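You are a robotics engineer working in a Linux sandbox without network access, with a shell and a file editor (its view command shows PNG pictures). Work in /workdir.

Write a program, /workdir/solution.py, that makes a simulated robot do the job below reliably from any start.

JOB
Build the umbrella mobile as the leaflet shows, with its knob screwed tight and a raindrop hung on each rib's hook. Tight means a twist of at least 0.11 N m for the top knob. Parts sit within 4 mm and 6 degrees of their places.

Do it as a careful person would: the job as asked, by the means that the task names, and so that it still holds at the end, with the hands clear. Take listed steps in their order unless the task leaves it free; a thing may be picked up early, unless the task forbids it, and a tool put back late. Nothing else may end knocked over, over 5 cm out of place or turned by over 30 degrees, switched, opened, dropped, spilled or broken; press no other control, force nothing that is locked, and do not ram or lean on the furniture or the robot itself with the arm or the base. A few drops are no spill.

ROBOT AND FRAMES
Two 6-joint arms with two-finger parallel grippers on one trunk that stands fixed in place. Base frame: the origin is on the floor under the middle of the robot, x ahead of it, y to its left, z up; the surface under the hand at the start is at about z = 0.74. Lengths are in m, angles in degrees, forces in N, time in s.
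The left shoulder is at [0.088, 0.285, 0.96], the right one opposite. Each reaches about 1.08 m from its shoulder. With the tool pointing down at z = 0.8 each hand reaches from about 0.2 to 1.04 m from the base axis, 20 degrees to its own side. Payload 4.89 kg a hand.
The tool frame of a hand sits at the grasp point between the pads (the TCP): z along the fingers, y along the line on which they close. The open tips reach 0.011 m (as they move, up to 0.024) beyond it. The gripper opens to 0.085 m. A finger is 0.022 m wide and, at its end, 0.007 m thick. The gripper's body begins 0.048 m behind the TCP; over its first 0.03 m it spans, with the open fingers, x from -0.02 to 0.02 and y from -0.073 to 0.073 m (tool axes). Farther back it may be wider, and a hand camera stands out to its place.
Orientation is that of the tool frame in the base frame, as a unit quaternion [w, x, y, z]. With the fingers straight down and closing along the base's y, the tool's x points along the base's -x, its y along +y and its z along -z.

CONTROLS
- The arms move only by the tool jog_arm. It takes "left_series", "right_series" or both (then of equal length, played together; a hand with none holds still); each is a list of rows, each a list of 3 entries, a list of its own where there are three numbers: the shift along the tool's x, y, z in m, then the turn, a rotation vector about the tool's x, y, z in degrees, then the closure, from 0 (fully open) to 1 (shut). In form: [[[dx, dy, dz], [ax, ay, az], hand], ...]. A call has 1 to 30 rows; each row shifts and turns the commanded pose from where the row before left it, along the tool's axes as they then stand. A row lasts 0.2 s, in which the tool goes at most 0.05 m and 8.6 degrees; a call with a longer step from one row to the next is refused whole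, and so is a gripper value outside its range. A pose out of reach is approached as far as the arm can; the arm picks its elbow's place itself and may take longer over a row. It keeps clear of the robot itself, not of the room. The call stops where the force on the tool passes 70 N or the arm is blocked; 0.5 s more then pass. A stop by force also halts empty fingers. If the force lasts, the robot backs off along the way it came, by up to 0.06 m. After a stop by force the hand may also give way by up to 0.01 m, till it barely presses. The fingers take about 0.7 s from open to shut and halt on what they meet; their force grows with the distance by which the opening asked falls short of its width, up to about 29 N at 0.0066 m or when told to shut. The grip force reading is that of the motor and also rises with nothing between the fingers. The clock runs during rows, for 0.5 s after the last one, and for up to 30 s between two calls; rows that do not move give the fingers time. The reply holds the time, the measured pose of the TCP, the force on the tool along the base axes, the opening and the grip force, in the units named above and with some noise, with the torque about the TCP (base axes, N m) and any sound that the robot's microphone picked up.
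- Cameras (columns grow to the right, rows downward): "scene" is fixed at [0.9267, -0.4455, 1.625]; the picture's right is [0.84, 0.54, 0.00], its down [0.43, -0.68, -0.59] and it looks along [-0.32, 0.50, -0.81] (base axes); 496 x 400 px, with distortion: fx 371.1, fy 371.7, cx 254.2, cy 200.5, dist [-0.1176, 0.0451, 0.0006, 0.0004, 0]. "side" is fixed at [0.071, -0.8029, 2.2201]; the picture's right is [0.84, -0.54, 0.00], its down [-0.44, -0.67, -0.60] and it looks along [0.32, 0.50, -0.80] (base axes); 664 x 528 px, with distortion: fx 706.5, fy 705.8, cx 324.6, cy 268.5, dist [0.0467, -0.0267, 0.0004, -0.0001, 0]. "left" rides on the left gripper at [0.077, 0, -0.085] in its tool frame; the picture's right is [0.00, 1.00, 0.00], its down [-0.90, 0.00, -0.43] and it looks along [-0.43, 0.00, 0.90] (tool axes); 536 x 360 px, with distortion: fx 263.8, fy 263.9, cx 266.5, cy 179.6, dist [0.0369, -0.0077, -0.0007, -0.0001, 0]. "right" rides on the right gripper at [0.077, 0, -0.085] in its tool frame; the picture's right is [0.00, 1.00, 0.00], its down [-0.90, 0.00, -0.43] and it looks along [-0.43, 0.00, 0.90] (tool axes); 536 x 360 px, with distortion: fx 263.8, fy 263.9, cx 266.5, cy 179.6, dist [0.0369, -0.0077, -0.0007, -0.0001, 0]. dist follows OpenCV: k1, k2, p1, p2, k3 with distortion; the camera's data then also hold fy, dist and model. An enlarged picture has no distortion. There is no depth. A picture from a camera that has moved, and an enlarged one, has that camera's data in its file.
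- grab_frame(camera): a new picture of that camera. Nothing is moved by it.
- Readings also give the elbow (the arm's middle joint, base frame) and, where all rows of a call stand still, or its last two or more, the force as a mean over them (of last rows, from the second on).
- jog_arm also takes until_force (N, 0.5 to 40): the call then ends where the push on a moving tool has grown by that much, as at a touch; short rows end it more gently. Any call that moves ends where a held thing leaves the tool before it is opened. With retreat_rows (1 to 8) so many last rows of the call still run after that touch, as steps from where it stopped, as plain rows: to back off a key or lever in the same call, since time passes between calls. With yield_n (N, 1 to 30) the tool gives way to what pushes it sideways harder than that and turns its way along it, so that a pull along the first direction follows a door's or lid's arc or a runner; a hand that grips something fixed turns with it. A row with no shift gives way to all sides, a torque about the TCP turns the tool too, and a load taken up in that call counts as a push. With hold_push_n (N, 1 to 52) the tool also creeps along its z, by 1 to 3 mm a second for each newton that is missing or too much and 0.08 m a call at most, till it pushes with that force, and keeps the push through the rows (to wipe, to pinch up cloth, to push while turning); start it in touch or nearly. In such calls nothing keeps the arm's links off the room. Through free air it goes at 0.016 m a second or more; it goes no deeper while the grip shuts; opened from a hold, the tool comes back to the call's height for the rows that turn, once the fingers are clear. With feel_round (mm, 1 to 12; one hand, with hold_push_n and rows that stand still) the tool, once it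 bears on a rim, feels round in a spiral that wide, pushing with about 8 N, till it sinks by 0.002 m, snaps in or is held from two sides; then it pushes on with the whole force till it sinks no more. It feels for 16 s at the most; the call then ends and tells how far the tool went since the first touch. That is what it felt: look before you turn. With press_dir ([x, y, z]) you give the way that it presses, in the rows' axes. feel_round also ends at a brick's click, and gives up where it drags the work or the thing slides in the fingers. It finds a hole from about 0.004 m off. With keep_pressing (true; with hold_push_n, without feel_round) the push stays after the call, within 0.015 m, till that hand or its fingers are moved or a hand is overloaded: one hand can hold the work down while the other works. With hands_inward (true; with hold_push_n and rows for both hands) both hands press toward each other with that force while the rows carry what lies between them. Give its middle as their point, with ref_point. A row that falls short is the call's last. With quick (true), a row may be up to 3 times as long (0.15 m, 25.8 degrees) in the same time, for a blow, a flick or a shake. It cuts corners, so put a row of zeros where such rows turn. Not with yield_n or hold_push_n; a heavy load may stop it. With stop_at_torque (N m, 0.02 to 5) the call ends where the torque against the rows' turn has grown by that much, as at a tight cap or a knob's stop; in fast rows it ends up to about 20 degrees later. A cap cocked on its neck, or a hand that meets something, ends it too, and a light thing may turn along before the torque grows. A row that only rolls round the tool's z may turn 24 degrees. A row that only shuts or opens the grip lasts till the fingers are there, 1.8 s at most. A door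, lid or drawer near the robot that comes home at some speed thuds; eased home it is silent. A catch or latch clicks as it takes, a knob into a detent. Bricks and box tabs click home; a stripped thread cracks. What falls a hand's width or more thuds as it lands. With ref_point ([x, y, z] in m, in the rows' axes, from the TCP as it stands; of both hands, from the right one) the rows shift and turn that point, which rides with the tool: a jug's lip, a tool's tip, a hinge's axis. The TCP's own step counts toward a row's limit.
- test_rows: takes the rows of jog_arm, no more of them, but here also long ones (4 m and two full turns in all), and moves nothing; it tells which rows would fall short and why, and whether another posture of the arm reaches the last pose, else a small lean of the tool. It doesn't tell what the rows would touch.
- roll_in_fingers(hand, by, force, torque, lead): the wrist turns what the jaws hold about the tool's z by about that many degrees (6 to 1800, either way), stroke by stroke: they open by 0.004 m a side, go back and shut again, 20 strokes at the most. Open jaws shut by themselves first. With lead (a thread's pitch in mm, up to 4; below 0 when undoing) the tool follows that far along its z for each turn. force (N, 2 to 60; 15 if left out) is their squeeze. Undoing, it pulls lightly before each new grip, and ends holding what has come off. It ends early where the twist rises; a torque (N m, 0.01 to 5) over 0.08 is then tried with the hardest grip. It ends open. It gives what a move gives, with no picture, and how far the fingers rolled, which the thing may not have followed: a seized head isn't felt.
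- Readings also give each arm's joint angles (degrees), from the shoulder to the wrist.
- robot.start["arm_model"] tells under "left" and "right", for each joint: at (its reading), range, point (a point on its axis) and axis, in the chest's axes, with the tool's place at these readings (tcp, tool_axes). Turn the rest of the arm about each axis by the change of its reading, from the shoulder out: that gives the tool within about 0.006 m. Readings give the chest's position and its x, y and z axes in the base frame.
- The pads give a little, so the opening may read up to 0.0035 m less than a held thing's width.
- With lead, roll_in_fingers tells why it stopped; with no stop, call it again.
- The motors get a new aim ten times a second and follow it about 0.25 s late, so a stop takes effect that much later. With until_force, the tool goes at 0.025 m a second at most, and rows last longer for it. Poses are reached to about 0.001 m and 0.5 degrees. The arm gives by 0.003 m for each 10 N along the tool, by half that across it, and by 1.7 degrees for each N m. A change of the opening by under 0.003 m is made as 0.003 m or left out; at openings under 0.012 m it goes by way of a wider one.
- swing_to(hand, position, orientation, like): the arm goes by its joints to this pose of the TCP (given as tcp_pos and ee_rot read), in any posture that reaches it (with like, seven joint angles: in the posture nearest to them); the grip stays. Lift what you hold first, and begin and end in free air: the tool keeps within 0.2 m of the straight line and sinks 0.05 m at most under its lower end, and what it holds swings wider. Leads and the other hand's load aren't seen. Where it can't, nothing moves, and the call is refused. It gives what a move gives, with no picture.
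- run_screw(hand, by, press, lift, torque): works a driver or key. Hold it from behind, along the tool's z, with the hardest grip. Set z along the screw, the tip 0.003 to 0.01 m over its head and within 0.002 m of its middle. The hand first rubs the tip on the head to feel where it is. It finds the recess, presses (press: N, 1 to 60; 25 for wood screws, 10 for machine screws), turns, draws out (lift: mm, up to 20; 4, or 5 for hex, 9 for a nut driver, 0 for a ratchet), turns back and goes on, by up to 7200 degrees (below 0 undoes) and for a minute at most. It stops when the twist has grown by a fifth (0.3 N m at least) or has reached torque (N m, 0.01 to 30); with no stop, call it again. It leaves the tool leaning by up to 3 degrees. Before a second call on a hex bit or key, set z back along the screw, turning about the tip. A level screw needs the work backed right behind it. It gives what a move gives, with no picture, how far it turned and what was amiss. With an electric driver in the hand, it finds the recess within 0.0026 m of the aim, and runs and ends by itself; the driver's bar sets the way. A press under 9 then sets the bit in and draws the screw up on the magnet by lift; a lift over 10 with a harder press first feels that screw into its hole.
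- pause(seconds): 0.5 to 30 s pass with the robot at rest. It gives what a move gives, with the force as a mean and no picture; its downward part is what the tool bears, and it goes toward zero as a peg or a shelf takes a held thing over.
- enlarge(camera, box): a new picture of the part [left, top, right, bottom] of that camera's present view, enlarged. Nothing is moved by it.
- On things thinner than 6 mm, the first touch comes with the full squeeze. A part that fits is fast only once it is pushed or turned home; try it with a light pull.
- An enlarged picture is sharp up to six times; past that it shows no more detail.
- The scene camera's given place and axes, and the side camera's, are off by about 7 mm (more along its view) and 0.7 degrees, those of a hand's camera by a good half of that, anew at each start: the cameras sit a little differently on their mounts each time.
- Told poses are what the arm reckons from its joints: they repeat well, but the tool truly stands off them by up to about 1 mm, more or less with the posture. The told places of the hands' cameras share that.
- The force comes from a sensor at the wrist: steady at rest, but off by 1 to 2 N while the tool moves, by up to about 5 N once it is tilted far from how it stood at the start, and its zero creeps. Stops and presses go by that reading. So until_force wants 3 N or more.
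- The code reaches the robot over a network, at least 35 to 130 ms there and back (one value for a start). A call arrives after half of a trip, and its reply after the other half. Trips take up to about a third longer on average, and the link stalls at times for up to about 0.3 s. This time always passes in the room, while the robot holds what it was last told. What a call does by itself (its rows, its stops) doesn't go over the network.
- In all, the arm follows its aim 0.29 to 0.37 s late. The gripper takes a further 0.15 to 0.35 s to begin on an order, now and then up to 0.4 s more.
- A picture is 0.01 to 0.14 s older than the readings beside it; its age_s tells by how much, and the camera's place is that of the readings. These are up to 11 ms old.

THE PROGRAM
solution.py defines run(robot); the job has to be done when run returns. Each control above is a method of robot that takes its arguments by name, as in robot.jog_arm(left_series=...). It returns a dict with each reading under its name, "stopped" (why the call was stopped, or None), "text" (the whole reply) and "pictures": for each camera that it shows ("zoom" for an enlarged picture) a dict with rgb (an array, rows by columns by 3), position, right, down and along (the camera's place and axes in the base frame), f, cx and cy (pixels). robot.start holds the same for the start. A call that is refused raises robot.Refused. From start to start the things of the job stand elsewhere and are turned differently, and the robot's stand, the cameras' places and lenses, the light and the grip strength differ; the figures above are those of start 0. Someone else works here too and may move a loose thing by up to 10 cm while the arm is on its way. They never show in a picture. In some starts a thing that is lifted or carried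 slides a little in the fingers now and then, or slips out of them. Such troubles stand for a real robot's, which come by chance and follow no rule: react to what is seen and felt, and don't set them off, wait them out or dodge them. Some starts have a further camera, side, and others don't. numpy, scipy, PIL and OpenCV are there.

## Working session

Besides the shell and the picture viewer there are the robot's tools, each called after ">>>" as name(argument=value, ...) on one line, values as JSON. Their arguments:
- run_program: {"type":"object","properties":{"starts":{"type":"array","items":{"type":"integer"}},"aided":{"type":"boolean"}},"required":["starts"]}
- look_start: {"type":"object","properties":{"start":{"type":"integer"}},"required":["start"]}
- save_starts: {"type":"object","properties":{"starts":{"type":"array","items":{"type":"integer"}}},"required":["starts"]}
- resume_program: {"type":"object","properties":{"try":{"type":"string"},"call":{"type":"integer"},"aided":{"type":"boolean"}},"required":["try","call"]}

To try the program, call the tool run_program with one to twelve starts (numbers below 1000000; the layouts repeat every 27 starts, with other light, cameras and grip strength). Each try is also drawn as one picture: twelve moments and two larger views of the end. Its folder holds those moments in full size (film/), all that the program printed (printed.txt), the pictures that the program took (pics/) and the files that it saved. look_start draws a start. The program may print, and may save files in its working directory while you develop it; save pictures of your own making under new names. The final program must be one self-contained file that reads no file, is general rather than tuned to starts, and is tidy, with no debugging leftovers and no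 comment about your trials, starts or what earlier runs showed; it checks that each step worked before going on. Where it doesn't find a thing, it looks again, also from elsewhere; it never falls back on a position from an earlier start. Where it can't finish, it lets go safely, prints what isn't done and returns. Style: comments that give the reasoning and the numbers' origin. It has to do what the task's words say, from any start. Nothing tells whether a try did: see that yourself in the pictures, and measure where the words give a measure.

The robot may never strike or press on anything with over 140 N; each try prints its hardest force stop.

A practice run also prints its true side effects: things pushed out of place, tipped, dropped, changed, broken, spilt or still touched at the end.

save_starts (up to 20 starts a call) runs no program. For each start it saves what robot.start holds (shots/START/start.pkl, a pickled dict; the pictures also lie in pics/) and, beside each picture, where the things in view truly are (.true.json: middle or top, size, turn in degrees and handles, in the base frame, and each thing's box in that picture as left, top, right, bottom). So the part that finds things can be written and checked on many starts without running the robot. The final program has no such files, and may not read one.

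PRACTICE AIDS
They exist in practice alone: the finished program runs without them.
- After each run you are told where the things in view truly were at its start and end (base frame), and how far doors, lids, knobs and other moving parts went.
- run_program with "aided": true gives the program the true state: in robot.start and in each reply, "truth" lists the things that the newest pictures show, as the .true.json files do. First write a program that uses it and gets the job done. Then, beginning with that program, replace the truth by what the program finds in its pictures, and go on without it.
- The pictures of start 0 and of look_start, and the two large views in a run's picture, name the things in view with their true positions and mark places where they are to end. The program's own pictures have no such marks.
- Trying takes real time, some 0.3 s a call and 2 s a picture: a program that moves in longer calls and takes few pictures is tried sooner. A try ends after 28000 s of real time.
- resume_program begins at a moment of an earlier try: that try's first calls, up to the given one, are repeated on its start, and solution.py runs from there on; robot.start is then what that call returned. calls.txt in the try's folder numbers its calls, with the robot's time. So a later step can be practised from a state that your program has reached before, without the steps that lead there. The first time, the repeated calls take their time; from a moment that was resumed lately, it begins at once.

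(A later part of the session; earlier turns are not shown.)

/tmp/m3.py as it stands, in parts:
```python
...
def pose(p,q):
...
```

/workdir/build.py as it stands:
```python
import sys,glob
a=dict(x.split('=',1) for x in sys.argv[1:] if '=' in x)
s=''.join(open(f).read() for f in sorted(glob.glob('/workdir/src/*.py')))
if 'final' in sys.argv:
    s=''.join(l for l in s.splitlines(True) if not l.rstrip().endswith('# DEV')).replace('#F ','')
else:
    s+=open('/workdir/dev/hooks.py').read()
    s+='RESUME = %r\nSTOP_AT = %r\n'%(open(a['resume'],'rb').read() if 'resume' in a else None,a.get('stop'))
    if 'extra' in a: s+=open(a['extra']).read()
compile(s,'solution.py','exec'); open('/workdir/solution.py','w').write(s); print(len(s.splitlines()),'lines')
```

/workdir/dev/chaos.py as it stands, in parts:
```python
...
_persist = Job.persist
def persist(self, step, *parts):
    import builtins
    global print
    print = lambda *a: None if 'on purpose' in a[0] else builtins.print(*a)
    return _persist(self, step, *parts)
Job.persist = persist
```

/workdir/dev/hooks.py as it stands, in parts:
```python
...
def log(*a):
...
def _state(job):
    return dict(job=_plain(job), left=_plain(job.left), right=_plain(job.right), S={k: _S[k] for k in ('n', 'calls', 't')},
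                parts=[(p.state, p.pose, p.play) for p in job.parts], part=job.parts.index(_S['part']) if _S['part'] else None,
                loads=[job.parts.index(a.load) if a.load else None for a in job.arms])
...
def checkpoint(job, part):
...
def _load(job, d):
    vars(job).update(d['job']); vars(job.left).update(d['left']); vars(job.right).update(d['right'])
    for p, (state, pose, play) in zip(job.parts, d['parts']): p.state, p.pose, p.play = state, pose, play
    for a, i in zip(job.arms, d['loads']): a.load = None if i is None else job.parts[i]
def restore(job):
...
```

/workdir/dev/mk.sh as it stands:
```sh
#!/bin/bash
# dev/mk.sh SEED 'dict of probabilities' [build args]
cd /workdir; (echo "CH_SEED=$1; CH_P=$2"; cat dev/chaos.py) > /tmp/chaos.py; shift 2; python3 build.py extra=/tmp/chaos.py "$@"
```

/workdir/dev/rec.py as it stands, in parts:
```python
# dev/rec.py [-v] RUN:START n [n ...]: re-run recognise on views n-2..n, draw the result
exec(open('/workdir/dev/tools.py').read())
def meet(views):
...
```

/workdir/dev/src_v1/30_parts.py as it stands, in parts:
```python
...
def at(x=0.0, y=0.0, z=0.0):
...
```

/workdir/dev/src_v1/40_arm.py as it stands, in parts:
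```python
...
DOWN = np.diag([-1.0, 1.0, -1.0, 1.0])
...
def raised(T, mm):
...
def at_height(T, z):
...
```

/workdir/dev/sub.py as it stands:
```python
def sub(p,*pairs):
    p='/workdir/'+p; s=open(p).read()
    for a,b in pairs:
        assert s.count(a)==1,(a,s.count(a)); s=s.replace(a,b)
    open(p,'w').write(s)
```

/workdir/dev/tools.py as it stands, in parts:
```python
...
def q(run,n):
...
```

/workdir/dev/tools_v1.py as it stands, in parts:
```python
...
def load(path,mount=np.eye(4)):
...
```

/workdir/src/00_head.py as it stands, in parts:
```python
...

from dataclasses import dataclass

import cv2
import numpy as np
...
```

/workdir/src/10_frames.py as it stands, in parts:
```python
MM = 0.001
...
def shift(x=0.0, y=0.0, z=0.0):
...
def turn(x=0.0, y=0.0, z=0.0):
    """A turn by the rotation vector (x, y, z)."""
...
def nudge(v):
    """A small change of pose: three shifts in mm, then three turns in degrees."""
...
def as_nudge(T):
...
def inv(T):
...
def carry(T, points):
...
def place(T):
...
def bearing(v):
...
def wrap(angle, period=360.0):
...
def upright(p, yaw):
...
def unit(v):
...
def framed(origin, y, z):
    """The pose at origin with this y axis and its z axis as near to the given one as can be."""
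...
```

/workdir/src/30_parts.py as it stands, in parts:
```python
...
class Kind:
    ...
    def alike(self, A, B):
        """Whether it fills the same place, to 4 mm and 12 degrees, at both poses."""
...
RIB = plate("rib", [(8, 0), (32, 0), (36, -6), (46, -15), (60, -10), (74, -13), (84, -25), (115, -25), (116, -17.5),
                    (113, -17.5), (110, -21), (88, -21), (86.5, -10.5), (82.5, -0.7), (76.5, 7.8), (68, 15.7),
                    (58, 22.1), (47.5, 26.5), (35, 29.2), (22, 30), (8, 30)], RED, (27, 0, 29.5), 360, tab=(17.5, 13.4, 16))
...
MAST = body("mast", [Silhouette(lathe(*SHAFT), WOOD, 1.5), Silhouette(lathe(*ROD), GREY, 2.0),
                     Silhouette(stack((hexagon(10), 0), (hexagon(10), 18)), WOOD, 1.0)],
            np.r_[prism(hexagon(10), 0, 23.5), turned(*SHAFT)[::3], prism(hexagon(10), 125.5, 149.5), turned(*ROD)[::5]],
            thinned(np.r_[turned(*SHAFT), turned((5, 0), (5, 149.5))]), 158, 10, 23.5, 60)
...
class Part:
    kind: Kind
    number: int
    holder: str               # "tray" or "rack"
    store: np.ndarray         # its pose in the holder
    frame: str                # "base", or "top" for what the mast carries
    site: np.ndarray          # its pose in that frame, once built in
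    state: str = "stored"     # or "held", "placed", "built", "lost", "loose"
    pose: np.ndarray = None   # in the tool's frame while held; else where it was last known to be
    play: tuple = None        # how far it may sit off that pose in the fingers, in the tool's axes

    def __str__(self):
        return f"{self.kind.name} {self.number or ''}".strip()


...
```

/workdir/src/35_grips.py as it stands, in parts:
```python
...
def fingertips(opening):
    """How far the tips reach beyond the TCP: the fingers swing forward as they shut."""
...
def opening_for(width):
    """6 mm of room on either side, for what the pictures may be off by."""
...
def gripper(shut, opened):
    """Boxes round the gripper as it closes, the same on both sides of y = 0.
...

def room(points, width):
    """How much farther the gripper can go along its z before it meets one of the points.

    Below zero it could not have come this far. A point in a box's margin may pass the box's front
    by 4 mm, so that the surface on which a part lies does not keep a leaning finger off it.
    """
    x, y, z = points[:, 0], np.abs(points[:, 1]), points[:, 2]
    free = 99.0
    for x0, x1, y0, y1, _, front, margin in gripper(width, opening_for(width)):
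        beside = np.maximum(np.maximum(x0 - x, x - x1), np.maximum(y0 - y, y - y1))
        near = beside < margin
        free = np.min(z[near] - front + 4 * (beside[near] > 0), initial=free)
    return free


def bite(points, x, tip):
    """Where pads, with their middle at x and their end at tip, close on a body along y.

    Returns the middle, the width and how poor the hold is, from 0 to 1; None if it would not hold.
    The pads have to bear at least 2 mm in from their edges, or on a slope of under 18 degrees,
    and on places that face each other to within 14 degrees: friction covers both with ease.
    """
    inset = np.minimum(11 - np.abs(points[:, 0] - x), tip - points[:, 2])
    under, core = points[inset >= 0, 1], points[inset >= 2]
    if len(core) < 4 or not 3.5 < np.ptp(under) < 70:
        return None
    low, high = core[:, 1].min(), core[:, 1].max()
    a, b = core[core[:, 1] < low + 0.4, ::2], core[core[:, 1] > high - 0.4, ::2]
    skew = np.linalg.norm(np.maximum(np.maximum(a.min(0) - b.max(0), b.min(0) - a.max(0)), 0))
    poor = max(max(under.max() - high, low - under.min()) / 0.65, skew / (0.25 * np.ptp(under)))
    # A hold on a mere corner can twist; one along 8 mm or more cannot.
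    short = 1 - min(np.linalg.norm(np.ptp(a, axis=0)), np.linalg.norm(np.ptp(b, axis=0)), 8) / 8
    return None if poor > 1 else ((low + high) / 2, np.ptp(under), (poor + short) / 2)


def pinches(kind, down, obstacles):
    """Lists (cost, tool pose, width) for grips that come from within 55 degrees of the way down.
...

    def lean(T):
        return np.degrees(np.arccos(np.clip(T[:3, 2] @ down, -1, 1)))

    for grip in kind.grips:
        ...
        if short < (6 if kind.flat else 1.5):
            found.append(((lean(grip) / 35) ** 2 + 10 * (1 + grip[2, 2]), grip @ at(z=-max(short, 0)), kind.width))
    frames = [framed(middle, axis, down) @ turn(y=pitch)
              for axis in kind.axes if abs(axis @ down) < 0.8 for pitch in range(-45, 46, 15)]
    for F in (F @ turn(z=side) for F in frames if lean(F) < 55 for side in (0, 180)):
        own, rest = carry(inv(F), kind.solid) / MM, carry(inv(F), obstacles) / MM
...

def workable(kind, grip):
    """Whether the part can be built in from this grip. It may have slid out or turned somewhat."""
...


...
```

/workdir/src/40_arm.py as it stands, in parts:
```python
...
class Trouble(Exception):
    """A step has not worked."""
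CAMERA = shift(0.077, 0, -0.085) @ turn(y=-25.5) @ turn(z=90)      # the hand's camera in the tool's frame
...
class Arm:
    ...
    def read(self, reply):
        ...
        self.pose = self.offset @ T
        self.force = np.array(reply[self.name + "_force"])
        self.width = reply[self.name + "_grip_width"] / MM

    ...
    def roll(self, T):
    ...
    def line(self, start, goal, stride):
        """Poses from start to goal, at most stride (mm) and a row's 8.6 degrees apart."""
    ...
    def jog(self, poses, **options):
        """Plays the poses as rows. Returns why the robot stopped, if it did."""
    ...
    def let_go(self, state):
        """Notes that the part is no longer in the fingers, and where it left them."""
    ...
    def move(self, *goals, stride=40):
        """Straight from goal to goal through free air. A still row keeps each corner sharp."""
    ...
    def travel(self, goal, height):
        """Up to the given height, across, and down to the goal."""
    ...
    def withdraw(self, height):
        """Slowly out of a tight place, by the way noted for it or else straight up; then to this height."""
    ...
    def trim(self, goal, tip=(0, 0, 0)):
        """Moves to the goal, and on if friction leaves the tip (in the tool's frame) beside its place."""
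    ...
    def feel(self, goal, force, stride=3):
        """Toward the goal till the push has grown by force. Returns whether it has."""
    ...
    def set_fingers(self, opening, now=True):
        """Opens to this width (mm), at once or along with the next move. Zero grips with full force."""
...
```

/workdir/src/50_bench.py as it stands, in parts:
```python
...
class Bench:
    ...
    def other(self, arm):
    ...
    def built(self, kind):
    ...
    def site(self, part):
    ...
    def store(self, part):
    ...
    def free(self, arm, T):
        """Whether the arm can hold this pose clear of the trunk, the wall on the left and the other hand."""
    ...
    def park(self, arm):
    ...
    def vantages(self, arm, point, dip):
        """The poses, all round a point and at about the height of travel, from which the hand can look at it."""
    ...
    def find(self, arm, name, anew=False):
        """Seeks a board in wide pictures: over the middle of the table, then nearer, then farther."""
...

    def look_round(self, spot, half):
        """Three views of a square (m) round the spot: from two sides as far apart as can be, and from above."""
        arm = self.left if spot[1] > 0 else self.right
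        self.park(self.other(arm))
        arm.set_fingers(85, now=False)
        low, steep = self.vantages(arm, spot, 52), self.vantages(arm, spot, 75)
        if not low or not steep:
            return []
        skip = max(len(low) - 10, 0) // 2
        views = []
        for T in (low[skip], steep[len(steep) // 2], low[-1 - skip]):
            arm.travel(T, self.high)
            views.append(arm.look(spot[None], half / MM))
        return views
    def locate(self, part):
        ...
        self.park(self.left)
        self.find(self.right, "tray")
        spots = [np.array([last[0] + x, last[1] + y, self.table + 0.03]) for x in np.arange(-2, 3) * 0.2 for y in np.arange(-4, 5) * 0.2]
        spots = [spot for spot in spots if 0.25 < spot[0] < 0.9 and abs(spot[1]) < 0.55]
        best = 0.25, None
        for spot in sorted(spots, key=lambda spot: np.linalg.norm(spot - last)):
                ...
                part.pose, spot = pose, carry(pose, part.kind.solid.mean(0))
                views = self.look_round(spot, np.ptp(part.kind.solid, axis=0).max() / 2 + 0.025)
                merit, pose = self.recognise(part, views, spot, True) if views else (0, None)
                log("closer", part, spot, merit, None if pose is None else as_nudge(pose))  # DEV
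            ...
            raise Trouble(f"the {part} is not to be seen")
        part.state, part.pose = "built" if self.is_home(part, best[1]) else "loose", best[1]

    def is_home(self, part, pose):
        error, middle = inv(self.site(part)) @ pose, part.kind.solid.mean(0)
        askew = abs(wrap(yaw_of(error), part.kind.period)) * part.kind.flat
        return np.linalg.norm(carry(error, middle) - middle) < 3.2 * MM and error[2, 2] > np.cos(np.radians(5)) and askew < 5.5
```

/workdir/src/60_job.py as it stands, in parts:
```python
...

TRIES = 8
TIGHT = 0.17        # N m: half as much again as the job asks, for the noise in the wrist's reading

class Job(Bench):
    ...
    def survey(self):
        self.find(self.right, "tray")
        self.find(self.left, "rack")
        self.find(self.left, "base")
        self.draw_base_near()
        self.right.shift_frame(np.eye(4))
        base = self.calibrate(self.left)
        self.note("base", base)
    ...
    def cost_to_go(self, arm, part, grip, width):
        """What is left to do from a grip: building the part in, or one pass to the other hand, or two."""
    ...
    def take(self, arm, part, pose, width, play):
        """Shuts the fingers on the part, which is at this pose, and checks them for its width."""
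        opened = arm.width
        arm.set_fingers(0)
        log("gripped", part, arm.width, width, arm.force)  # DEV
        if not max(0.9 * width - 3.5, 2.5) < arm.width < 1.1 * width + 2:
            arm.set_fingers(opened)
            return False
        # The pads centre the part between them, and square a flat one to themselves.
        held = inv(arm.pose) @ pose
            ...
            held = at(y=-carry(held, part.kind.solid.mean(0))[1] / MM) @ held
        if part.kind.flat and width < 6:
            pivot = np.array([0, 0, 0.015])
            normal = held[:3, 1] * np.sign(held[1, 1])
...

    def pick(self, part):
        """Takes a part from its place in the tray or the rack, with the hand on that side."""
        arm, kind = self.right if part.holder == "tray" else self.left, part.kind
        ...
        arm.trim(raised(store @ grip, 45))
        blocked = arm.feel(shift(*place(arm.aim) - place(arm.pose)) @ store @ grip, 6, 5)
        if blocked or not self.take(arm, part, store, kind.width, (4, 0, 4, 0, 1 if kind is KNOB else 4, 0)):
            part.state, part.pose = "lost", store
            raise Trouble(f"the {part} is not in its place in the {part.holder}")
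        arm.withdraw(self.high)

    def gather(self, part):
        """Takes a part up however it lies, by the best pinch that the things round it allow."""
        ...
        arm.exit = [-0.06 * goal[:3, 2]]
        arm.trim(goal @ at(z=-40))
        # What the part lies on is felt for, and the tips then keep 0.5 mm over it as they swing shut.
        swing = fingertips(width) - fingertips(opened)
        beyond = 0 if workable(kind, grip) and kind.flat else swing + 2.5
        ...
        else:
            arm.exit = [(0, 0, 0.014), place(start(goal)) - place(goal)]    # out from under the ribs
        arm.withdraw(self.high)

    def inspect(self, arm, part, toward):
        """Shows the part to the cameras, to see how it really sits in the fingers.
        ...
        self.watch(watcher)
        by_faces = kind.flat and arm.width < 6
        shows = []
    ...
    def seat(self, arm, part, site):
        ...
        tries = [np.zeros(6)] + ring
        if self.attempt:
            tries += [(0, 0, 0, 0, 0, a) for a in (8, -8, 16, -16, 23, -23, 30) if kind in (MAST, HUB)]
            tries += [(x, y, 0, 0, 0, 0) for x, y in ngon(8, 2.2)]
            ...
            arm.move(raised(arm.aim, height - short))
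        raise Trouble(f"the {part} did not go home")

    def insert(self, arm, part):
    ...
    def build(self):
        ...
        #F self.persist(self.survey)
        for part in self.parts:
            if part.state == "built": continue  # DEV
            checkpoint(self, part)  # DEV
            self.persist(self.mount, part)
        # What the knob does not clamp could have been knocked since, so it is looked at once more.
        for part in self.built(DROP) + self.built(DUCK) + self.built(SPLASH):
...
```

```bash
cd /workdir && cat > /tmp/e.py <<'E'
import sys; sys.path.insert(0,'/workdir/dev')
from sub import sub
sub('src/00_head.py',("from dataclasses import dataclass\n","from dataclasses import dataclass\nfrom itertools import combinations, groupby\n"))
sub('src/30_parts.py',
("""    play: tuple = None        # how far it may sit off that pose in the fingers, in the tool's axes
""","""    play: tuple = None        # how far it may sit off that pose in the fingers, in the tool's axes
    jams: int = 0             # how often it has not gone home
    misses: int = 0           # how often it has not been got hold of where it lies
"""))
sub('src/35_grips.py',
("""    and on places that face each other to within 14 degrees: friction covers both with ease.
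""","""    and on places that face each other to within 20 degrees: friction covers both with ease.
"""),
("skew / (0.25 * np.ptp(under)))","skew / (0.36 * np.ptp(under)))"),
("""    frames = [framed(middle, axis, down) @ turn(y=pitch)
              for axis in kind.axes if abs(axis @ down) < 0.8 for pitch in range(-45, 46, 15)]
""","""    # A plate that lies about level is pinched by its edges with both fingertips at the same height:
    # its tilt is known to 3 degrees only, enough for one of them to miss an edge of 4 mm.
    level = kind.flat and abs(down[1]) > np.cos(np.radians(20))
    axes = unit(kind.axes[1:] - np.outer(kind.axes[1:] @ down, down)) if level else kind.axes
    frames = [framed(middle, axis, down) @ turn(y=pitch)
              for axis in axes if abs(axis @ down) < 0.8 for pitch in range(-45, 46, 15)]
"""))
sub('src/40_arm.py',
("""        self.force = np.array(reply[self.name + "_force"])
""","""        self.force = np.array(reply.get(self.name + "_mean force", reply[self.name + "_force"]))
"""))
sub('src/50_bench.py',
('''    def look_round(self, spot, half):
        """Three views of a square (m) round the spot: from two sides as far apart as can be, and from above."""
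''','''    def look_round(self, spot, half, normal=(0, 0, 1)):
        """Three views of a square (m) round the spot: from two sides, 120 degrees apart, and from above.

        None should see a face with this normal edge-on. A little chance makes a second look differ from the first.
        """
        def ray(T):
            return unit(spot - place(T @ CAMERA))

        def merit(T):
            return min(abs(ray(T) @ normal), 0.5) + self.rng.uniform(0, 0.05)

        def apart(a, b):
            return abs(wrap(bearing(ray(a)) - bearing(ray(b))))

'''),
("self.vantages(arm, spot, 75)","self.vantages(arm, spot, 72)"),
("""        skip = max(len(low) - 10, 0) // 2
        views = []
        for T in (low[skip], steep[len(steep) // 2], low[-1 - skip]):
""","""        a, b = max(combinations(low, 2), key=lambda pair: sum(map(merit, pair)) - abs(apart(*pair) - 120) / 200)
        between = max(steep, key=lambda T: merit(T) + min(apart(T, a), apart(T, b), 60) / 300 - abs(arm.roll(T) - arm.roll(a)) / 3000)
        views = []
        for T in (a, between, b):
"""),
("if not low or not steep:","if len(low) < 2 or not steep:"),
("""np.ptp(part.kind.solid, axis=0).max() / 2 + 0.025)
""","""np.ptp(part.kind.solid, axis=0).max() / 2 + 0.025,
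                                        pose[:3, 1] if part.kind.flat else (0, 0, 1))
"""),
("""        part.state, part.pose = "built" if self.is_home(part, best[1]) else "loose", best[1]
""","""        part.state, part.pose = "built" if self.is_home(part, best[1]) else "loose", best[1]
        # How the round mast is turned hardly shows, but back in the tray's socket it can be turned only one way.
        if part.kind is MAST and MAST.alike(part.pose, self.store(part)):
            part.state = "stored"
"""))
sub('src/60_job.py',
("TRIES = 8\n",""),
("""        self.find(self.right, "tray")
        self.find(self.left, "rack")
        self.find(self.left, "base")
""","""        self.find(self.left, "rack")
        self.find(self.right, "tray")
        self.park(self.right)
        self.find(self.left, "base")
"""),
("""        opened = arm.width
        arm.set_fingers(0)
""","""        # Fingers that miss swing on forward, so they are sent only as far as the full squeeze needs.
        opened, least = arm.width, max(0.9 * width - 3.5, 2.5)
        arm.set_fingers(least - 4 if width > 20 else 0)
"""),
("""        if not max(0.9 * width - 3.5, 2.5) < arm.width < 1.1 * width + 2:
            arm.set_fingers(opened)
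            return False
""","""        if not least < arm.width < 1.1 * width + 2:
            arm.set_fingers(opened)
            return False
        arm.set_fingers(0, now=False)
"""),
("        if part.kind.flat and width < 6:\n","        if part.kind.flat and abs(held[1, 1]) > 0.7:\n"),
("""    def pick(self, part):
""","""    def lift(self, arm, unloaded):
        \"\"\"Lifts a part out of its place. No part weighs 1 N; with 3 N more than unloaded, its holder hangs on it.\"\"\"
        start, part = arm.aim, arm.load
        arm.withdraw(start[2, 3] + 0.041)
        log("lifted", unloaded[2] - arm.force[2])  # DEV
        if unloaded[2] - arm.force[2] > 3:
            arm.feel(start, 12)
            arm.let_go("lost")
            arm.set_fingers(opening_for(arm.width))
            raise Trouble(f"the {part} is stuck")
        arm.withdraw(self.high)

    def pick(self, part):
"""),
("""        blocked = arm.feel(shift(*place(arm.aim) - place(arm.pose)) @ store @ grip, 6, 5)
""","""        unloaded = arm.force
        blocked = arm.feel(shift(*place(arm.aim) - place(arm.pose)) @ store @ grip, 6, 5)
"""),
("""in the {part.holder}")
        arm.withdraw(self.high)
""","""in the {part.holder}")
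        self.lift(arm, unloaded)
"""),
("""        arm.trim(goal @ at(z=-40))
""","""        arm.trim(goal @ at(z=-40))
        unloaded = arm.force
"""),
("""    # out from under the ribs
        arm.withdraw(self.high)
""","""    # out from under the ribs
        self.lift(arm, unloaded)
"""),
("by_faces = kind.flat and arm.width < 6","by_faces = kind.flat and abs(part.pose[1, 1]) > 0.7"),
("        if self.attempt:\n            tries +=","        if part.jams:\n            tries +="),
("""        raise Trouble(f"the {part} did not go home")""","""        part.jams += 1
        raise Trouble(f"the {part} did not go home")"""),
('''    def persist(self, step, *parts):
        """Runs a step, and after any trouble backs both hands off and runs it again."""
        for self.attempt in range(TRIES):
            try:
                for arm in self.arms:
                    arm.withdraw(self.high)
                return step(*parts)
''','''    def persist(self, step, *parts, patience=TRIES):
        """Runs a step, and after any trouble backs both hands off and runs it again.

        Once the patience has run out, a part that is astray is left for later.
        """
        for self.attempt in range(TRIES):
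            try:
                for arm in self.arms:
                    arm.withdraw(self.high)
                if self.attempt >= patience and parts[0].state == "lost":
                    return None
                return step(*parts)
'''),
("TIGHT = ","TRIES = 12\nTIGHT = "),
("""        for part in self.parts:
            if part.state == "built": continue  # DEV
            checkpoint(self, part)  # DEV
            self.persist(self.mount, part)
""","""        # A part that has fallen among its fellows is easier to see and to get at once they are gone.
        for group in [list(group) for _, group in groupby(self.parts, lambda part: part.kind.name)]:
            for patience in (3, TRIES):
                for part in group:
                    if part.state != "built":
                        checkpoint(self, part)  # DEV
                        self.persist(self.mount, part, patience=patience)
"""))
sub('dev/chaos.py',("def persist(self, step, *parts):","def persist(self, step, *parts, **k):"),("_persist(self, step, *parts)","_persist(self, step, *parts, **k)"))
sub('dev/hooks.py',("parts=[(p.state, p.pose, p.play) for p in job.parts]","counts=[(p.jams, p.misses) for p in job.parts], parts=[(p.state, p.pose, p.play) for p in job.parts]"),
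("    for a, i in zip(job.arms, d['loads'])","    for p, c in zip(job.parts, d.get('counts', [])): p.jams, p.misses = c\n    for a, i in zip(job.arms, d['loads'])"))
E
python3 /tmp/e.py && grep -n "def withdraw" -A9 src/40_arm.py; python3 - <<'E'
import pickle
d=pickle.load(open('/workdir/shots/0/start.pkl','rb')); print([k for k in d])
E
```

```text
132:    def withdraw(self, height):
133-        """Slowly out of a tight place, by the way noted for it or else straight up; then to this height."""
134-        steps, self.exit = self.exit or [(0, 0, 0.035)] * int(self.aim[2, 3] < height - 0.04), None
135-        if steps:
136-            self.move(*[shift(*step) @ self.aim for step in np.cumsum(steps, axis=0)], stride=10)
137-        if self.aim[2, 3] < height - 0.01:
138-            self.move(at_height(self.aim, height))
139-
140-    def trim(self, goal, tip=(0, 0, 0)):
141-        """Moves to the goal, and on if friction leaves the tip (in the tool's frame) beside its place."""
['stopped', 'text', 'time', 'left_tcp_pos', 'left_ee_rot', 'left_force', 'left_wrist_torque', 'left_grip_width', 'left_finger_force', 'left_joint angles', 'left_elbow', 'right_tcp_pos', 'right_ee_rot', 'right_force', 'right_wrist_torque', 'right_grip_width', 'right_finger_force', 'right_joint angles', 'right_elbow', 'chest position', 'chest axes', 'pictures', 'arm_model']
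```

```bash
cd /workdir && cat > /tmp/e.py <<'E'
import sys; sys.path.insert(0,'/workdir/dev')
from sub import sub
sub('src/40_arm.py',
('''    def withdraw(self, height):
        """Slowly out of a tight place, by the way noted for it or else straight up; then to this height."""
        steps, self.exit = self.exit or [(0, 0, 0.035)] * int(self.aim[2, 3] < height - 0.04), None
        if steps:
            self.move(*[shift(*step) @ self.aim for step in np.cumsum(steps, axis=0)], stride=10)
        if self.aim[2, 3] < height - 0.01:
            self.move(at_height(self.aim, height))
''','''    def back_out(self):
        """Slowly out of a tight place, by the way noted for it or else straight up."""
        steps, self.exit = self.exit or [(0, 0, 0.035)], None
        self.move(*[shift(*step) @ self.aim for step in np.cumsum(steps, axis=0)], stride=10)

    def rise(self, height):
        if self.aim[2, 3] < height - 0.01:
            self.move(at_height(self.aim, height))

    def withdraw(self, height):
        if self.exit or self.aim[2, 3] < height - 0.04:
            self.back_out()
        self.rise(height)
'''))
sub('src/35_grips.py',
("def room(points, width):","def room(points, width, opened=None):"),
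("in gripper(width, opening_for(width)):","in gripper(width, opening_for(width) if opened is None else opened):"),
('''def workable(kind, grip):''','''def drags(solid, obstacles, rng):
    """Lists (cost, tool pose, way in m) for drawing a part along by 4 cm with the shut fingertips on it.

    All is in the base frame. The more room there is round the part afterwards, the less it costs.
    """
    found, middle = [], solid.mean(0)
    walls = obstacles[obstacles[:, 2] > solid[:, 2].min() + 2 * MM]
    for point in rng.choice(solid, 1500):
        lean, (leaning, yaw, heading) = rng.choice((0, 0, 25, 50)), rng.uniform(0, 360, 3)
        T = upright(point, leaning) @ turn(y=lean) @ turn(z=yaw) @ DOWN @ at(z=-fingertips(0))
        own, way = carry(inv(T), solid) / MM, carry(turn(z=heading), (0.04, 0, 0))
        # The very tips have to meet the part first, and well before anything else.
        reach = own[(np.abs(own[:, 0]) < 8) & (np.abs(own[:, 1]) < 5), 2].min() - fingertips(0)
        T = T @ at(z=reach)
        if room(own - (0, 0, reach), 0, 0) > -1.5 and all(
                room(carry(inv(shift(*way * s) @ T), obstacles) / MM, 0, 4) > 2 for s in (0, 1, 0.5, 0.25, 0.75)):
            clear = np.linalg.norm((walls - middle - way)[:, :2], axis=1).min(initial=0.08) / MM
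            # Held ahead of its middle, the part trails behind the fingers; held elsewhere, it swings round.
            off = (point - middle)[:2] / MM
            found.append((lean / 4 - clear + np.linalg.norm(off - unit(way[:2]) * np.linalg.norm(off)) / 3, T, way))
    return found


def workable(kind, grip):'''))
s=open('/workdir/src/60_job.py').read()
a=s.index("    def lift(self, arm, unloaded):"); b=s.index("    def pick(self, part):")
s=s[:a]+'''    def lift(self, arm, unloaded):
        """Lifts a part out of its place. No part weighs 1 N; with 3 N more than unloaded, its holder hangs on it."""
        start, part = arm.aim, arm.load
        arm.back_out()
        log("lifted", unloaded[2] - arm.force[2])  # DEV
        if unloaded[2] - arm.force[2] > 3:
            arm.feel(start, 12)
            arm.let_go("lost")
            arm.set_fingers(opening_for(arm.width))
            raise Trouble(f"the {part} is stuck")
        arm.rise(self.high)

'''+s[b:]
a=s.index("    def gather(self, part):"); b=s.index("    def inspect(self")
s=s[:a]+'''    def approachable(self, arm, goal):
        return self.free(arm, goal) and self.free(arm, run_up(goal))

    def approach(self, arm, goal, opening, beyond):
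        """Along the fingers to the goal, the last 4 cm by feel. Returns whether they touched, and the force before."""
        arm.set_fingers(opening, now=False)
        arm.travel(run_up(goal), self.high)
        arm.exit = [place(run_up(goal)) - place(goal @ at(z=-40))]
        arm.trim(goal @ at(z=-40))
        unloaded = arm.force
        return arm.feel(shift(*place(arm.aim) - place(arm.pose)) @ goal @ at(z=beyond), 4, 1.5), unloaded

    def gather(self, part):
        """Takes a part up however it lies, by the best pinch that the things round it allow."""
        kind, pose = part.kind, part.pose
        middle = carry(pose, kind.solid.mean(0))
        arm, obstacles = self.left if middle[1] > 0 else self.right, self.obstacles(middle)
        self.park(self.other(arm))
        # A little chance in the costs makes a second try differ from a first that has failed.
        options = [(cost + self.rng.uniform(0, 0.8 * part.misses) + (arm.roll(pose @ grip) / 165) ** 2, grip, width)
                   for cost, grip, width in pinches(kind, -pose[2, :3], carry(inv(pose), obstacles))
                   if self.approachable(arm, pose @ grip)]
        part.state, part.misses = "lost", part.misses + 1
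        if not options or part.misses % 3 == 0:
            self.drag(arm, carry(pose, kind.solid), obstacles)
            raise Trouble(f"there was no getting hold of the {part} where it lay")
        cost, grip, width = min(sorted(options, key=lambda option: option[0])[:60],
                                key=lambda option: option[0] + self.cost_to_go(arm, part, *option[1:]))
        log("gather", part, len(options), cost, width, as_nudge(grip), workable(kind, grip))  # DEV
        # What the part lies on is felt for, and the tips then keep 0.5 mm over it as they swing shut.
        goal, swing = pose @ grip, fingertips(width) - fingertips(opening_for(width))
        beyond = 0 if workable(kind, grip) and kind.flat else swing + 2.5
        touched, unloaded = self.approach(arm, goal, opening_for(width), beyond)
        short = swing - as_nudge(inv(goal) @ arm.pose)[2]
        log("reached", touched, short, arm.force)  # DEV
        if touched and short > 4:
            raise Trouble(f"the fingers met something on their way to the {part}")
        if touched or beyond:
            arm.move(arm.aim @ at(z=-swing - 0.5 if touched else -swing))
        if not self.take(arm, part, pose, width, (4, 1, 3, 5, 6, 6)):
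            raise Trouble(f"the fingers missed the {part}")
        from_mast = (middle - place(self.where["top"])) * (1, 1, 0)
        if not self.built(RIB) or np.linalg.norm(from_mast) > 0.15 or middle[2] > self.site(self.built(RIB)[0])[2, 3]:
            arm.exit = None
        elif middle[2] > self.table + 0.08:
            arm.exit = [(0, 0, 0.007), 0.035 * unit(from_mast)]             # off a hook
        else:
            arm.exit = [(0, 0, 0.014), place(run_up(goal)) - place(goal)]   # out from under the ribs
        self.lift(arm, unloaded)
        part.misses = 0

    def drag(self, arm, solid, obstacles):
        """Draws a part toward more room with the fingertips, whose rubber grips it better than wood does."""
        options = [option for option in drags(solid, obstacles, self.rng) if self.approachable(arm, option[1])]
        if options:
            cost, goal, way = min(options, key=lambda option: option[0])
            log("drag", len(options), cost, as_nudge(goal @ at(z=24.5) @ DOWN), way * 1000)  # DEV
            if self.approach(arm, goal, 0, 4)[0]:
                # The arm gives 0.3 mm for each newton, so a millimetre deeper it presses with some 3 N.
                pressed = raised(arm.aim, -1)
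                arm.jog([pressed] + arm.line(pressed, shift(*way) @ pressed, 4))
                log("dragged", arm.force)  # DEV

'''+s[b:]
open('/workdir/src/60_job.py','w').write(s)
sub('src/35_grips.py',('''def workable(kind, grip):''','''def run_up(T):
    """Where the hand begins its way along the fingers to T: above the mobile or well beside it."""
    return T @ at(z=-min(250, 110 / max(np.hypot(T[0, 2], T[1, 2]), 0.1)))


def workable(kind, grip):'''))
E
python3 /tmp/e.py && cat > /tmp/t.py <<'E'
exec(open('/workdir/dev/tools.py').read())
v=q('020:65',137); j=v.job
T=nudge([621.14,297.98,758.24,3.69,87.69,150.55]); solid=carry(T,RIB.solid); obs=j.obstacles(solid.mean(0)); print(len(obs))
t=time.time(); o=sorted(drags(solid,obs,j.rng),key=lambda o:o[0]); print(time.time()-t,len(o))
for c,G,w in o[:8]: print('%.1f'%c, carry(inv(j.where['rack']),carry(G,(0,0,0.0245)))*1000, G[:3,2], inv(j.where['rack'])[:3,:3]@w*1000)
t=time.time(); o=sorted(pinches(RIB,-T[2,:3],carry(inv(T),obs)),key=lambda o:o[0]); print(time.time()-t,len(o))
for c,G,w in o[:8]: print('%.1f'%c,w,as_nudge(G),(T@G)[:3,2])
E
python3 /tmp/t.py
```

```text
25744
1.4922528266906738 125
-21.0 [ -37.36 -122.08   13.19] [ 0.  0. -1.] [ -0.48 -40.     0.  ]
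-20.0 [ -27.06 -132.12    6.61] [ 0.  0. -1.] [ 11.34 -38.36   0.  ]
-19.0 [ -27.96 -156.3     2.93] [ 0.  0. -1.] [  1.9  -39.95   0.  ]
-18.9 [ -25.17 -132.84    6.39] [ 0.  0. -1.] [  6.82 -39.41   0.  ]
-18.5 [ -24.92 -149.91    1.39] [ 0.  0. -1.] [ 12.98 -37.83   0.  ]
-18.2 [ -51.73 -102.91   23.7 ] [ 0.  0. -1.] [ -6.17 -39.52   0.  ]
-18.2 [ -46.1  -119.37   18.2 ] [ 0.  0. -1.] [-14.05 -37.45   0.  ]
-18.0 [ -40.21 -125.96   15.55] [ 0.  0. -1.] [  9.93 -38.75   0.  ]
1.1940393447875977 6
6.5 4.0 [ 99.9   25.79 -23.    89.37  12.49  12.49] [-0.21  0.5  -0.84]
6.6 7.4749494766353415 [ 120.36   24.98  -19.83  -44.27 -113.6   107.54] [ 0.6   0.26 -0.76]
6.7 7.474949476635345 [121.16  24.42 -19.69  89.76 -34.98 -19.69] [ 0.6   0.26 -0.76]
6.9 7.474949476635356 [ 126.23   22.25  -18.79  -55.22 -104.26   96.13] [ 0.78  0.12 -0.62]
6.9 4.0 [ 99.04  25.03 -23.    87.61  24.22  24.22] [-0.45  0.48 -0.75]
7.8 4.583333333333336 [ 105.01   25.61  -23.    -16.59  118.76 -118.76] [-0.21  0.5  -0.84]
```

```bash
cd /workdir && dev/mk.sh 2 "dict(duck=0,splash=0.3,mast=0.5,hub=0,rib=0.8,cap=1,knob=1,drop=0.8)" && python3 -c "import ast;ast.parse(open('solution.py').read())"
```

```text
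1936 lines
```

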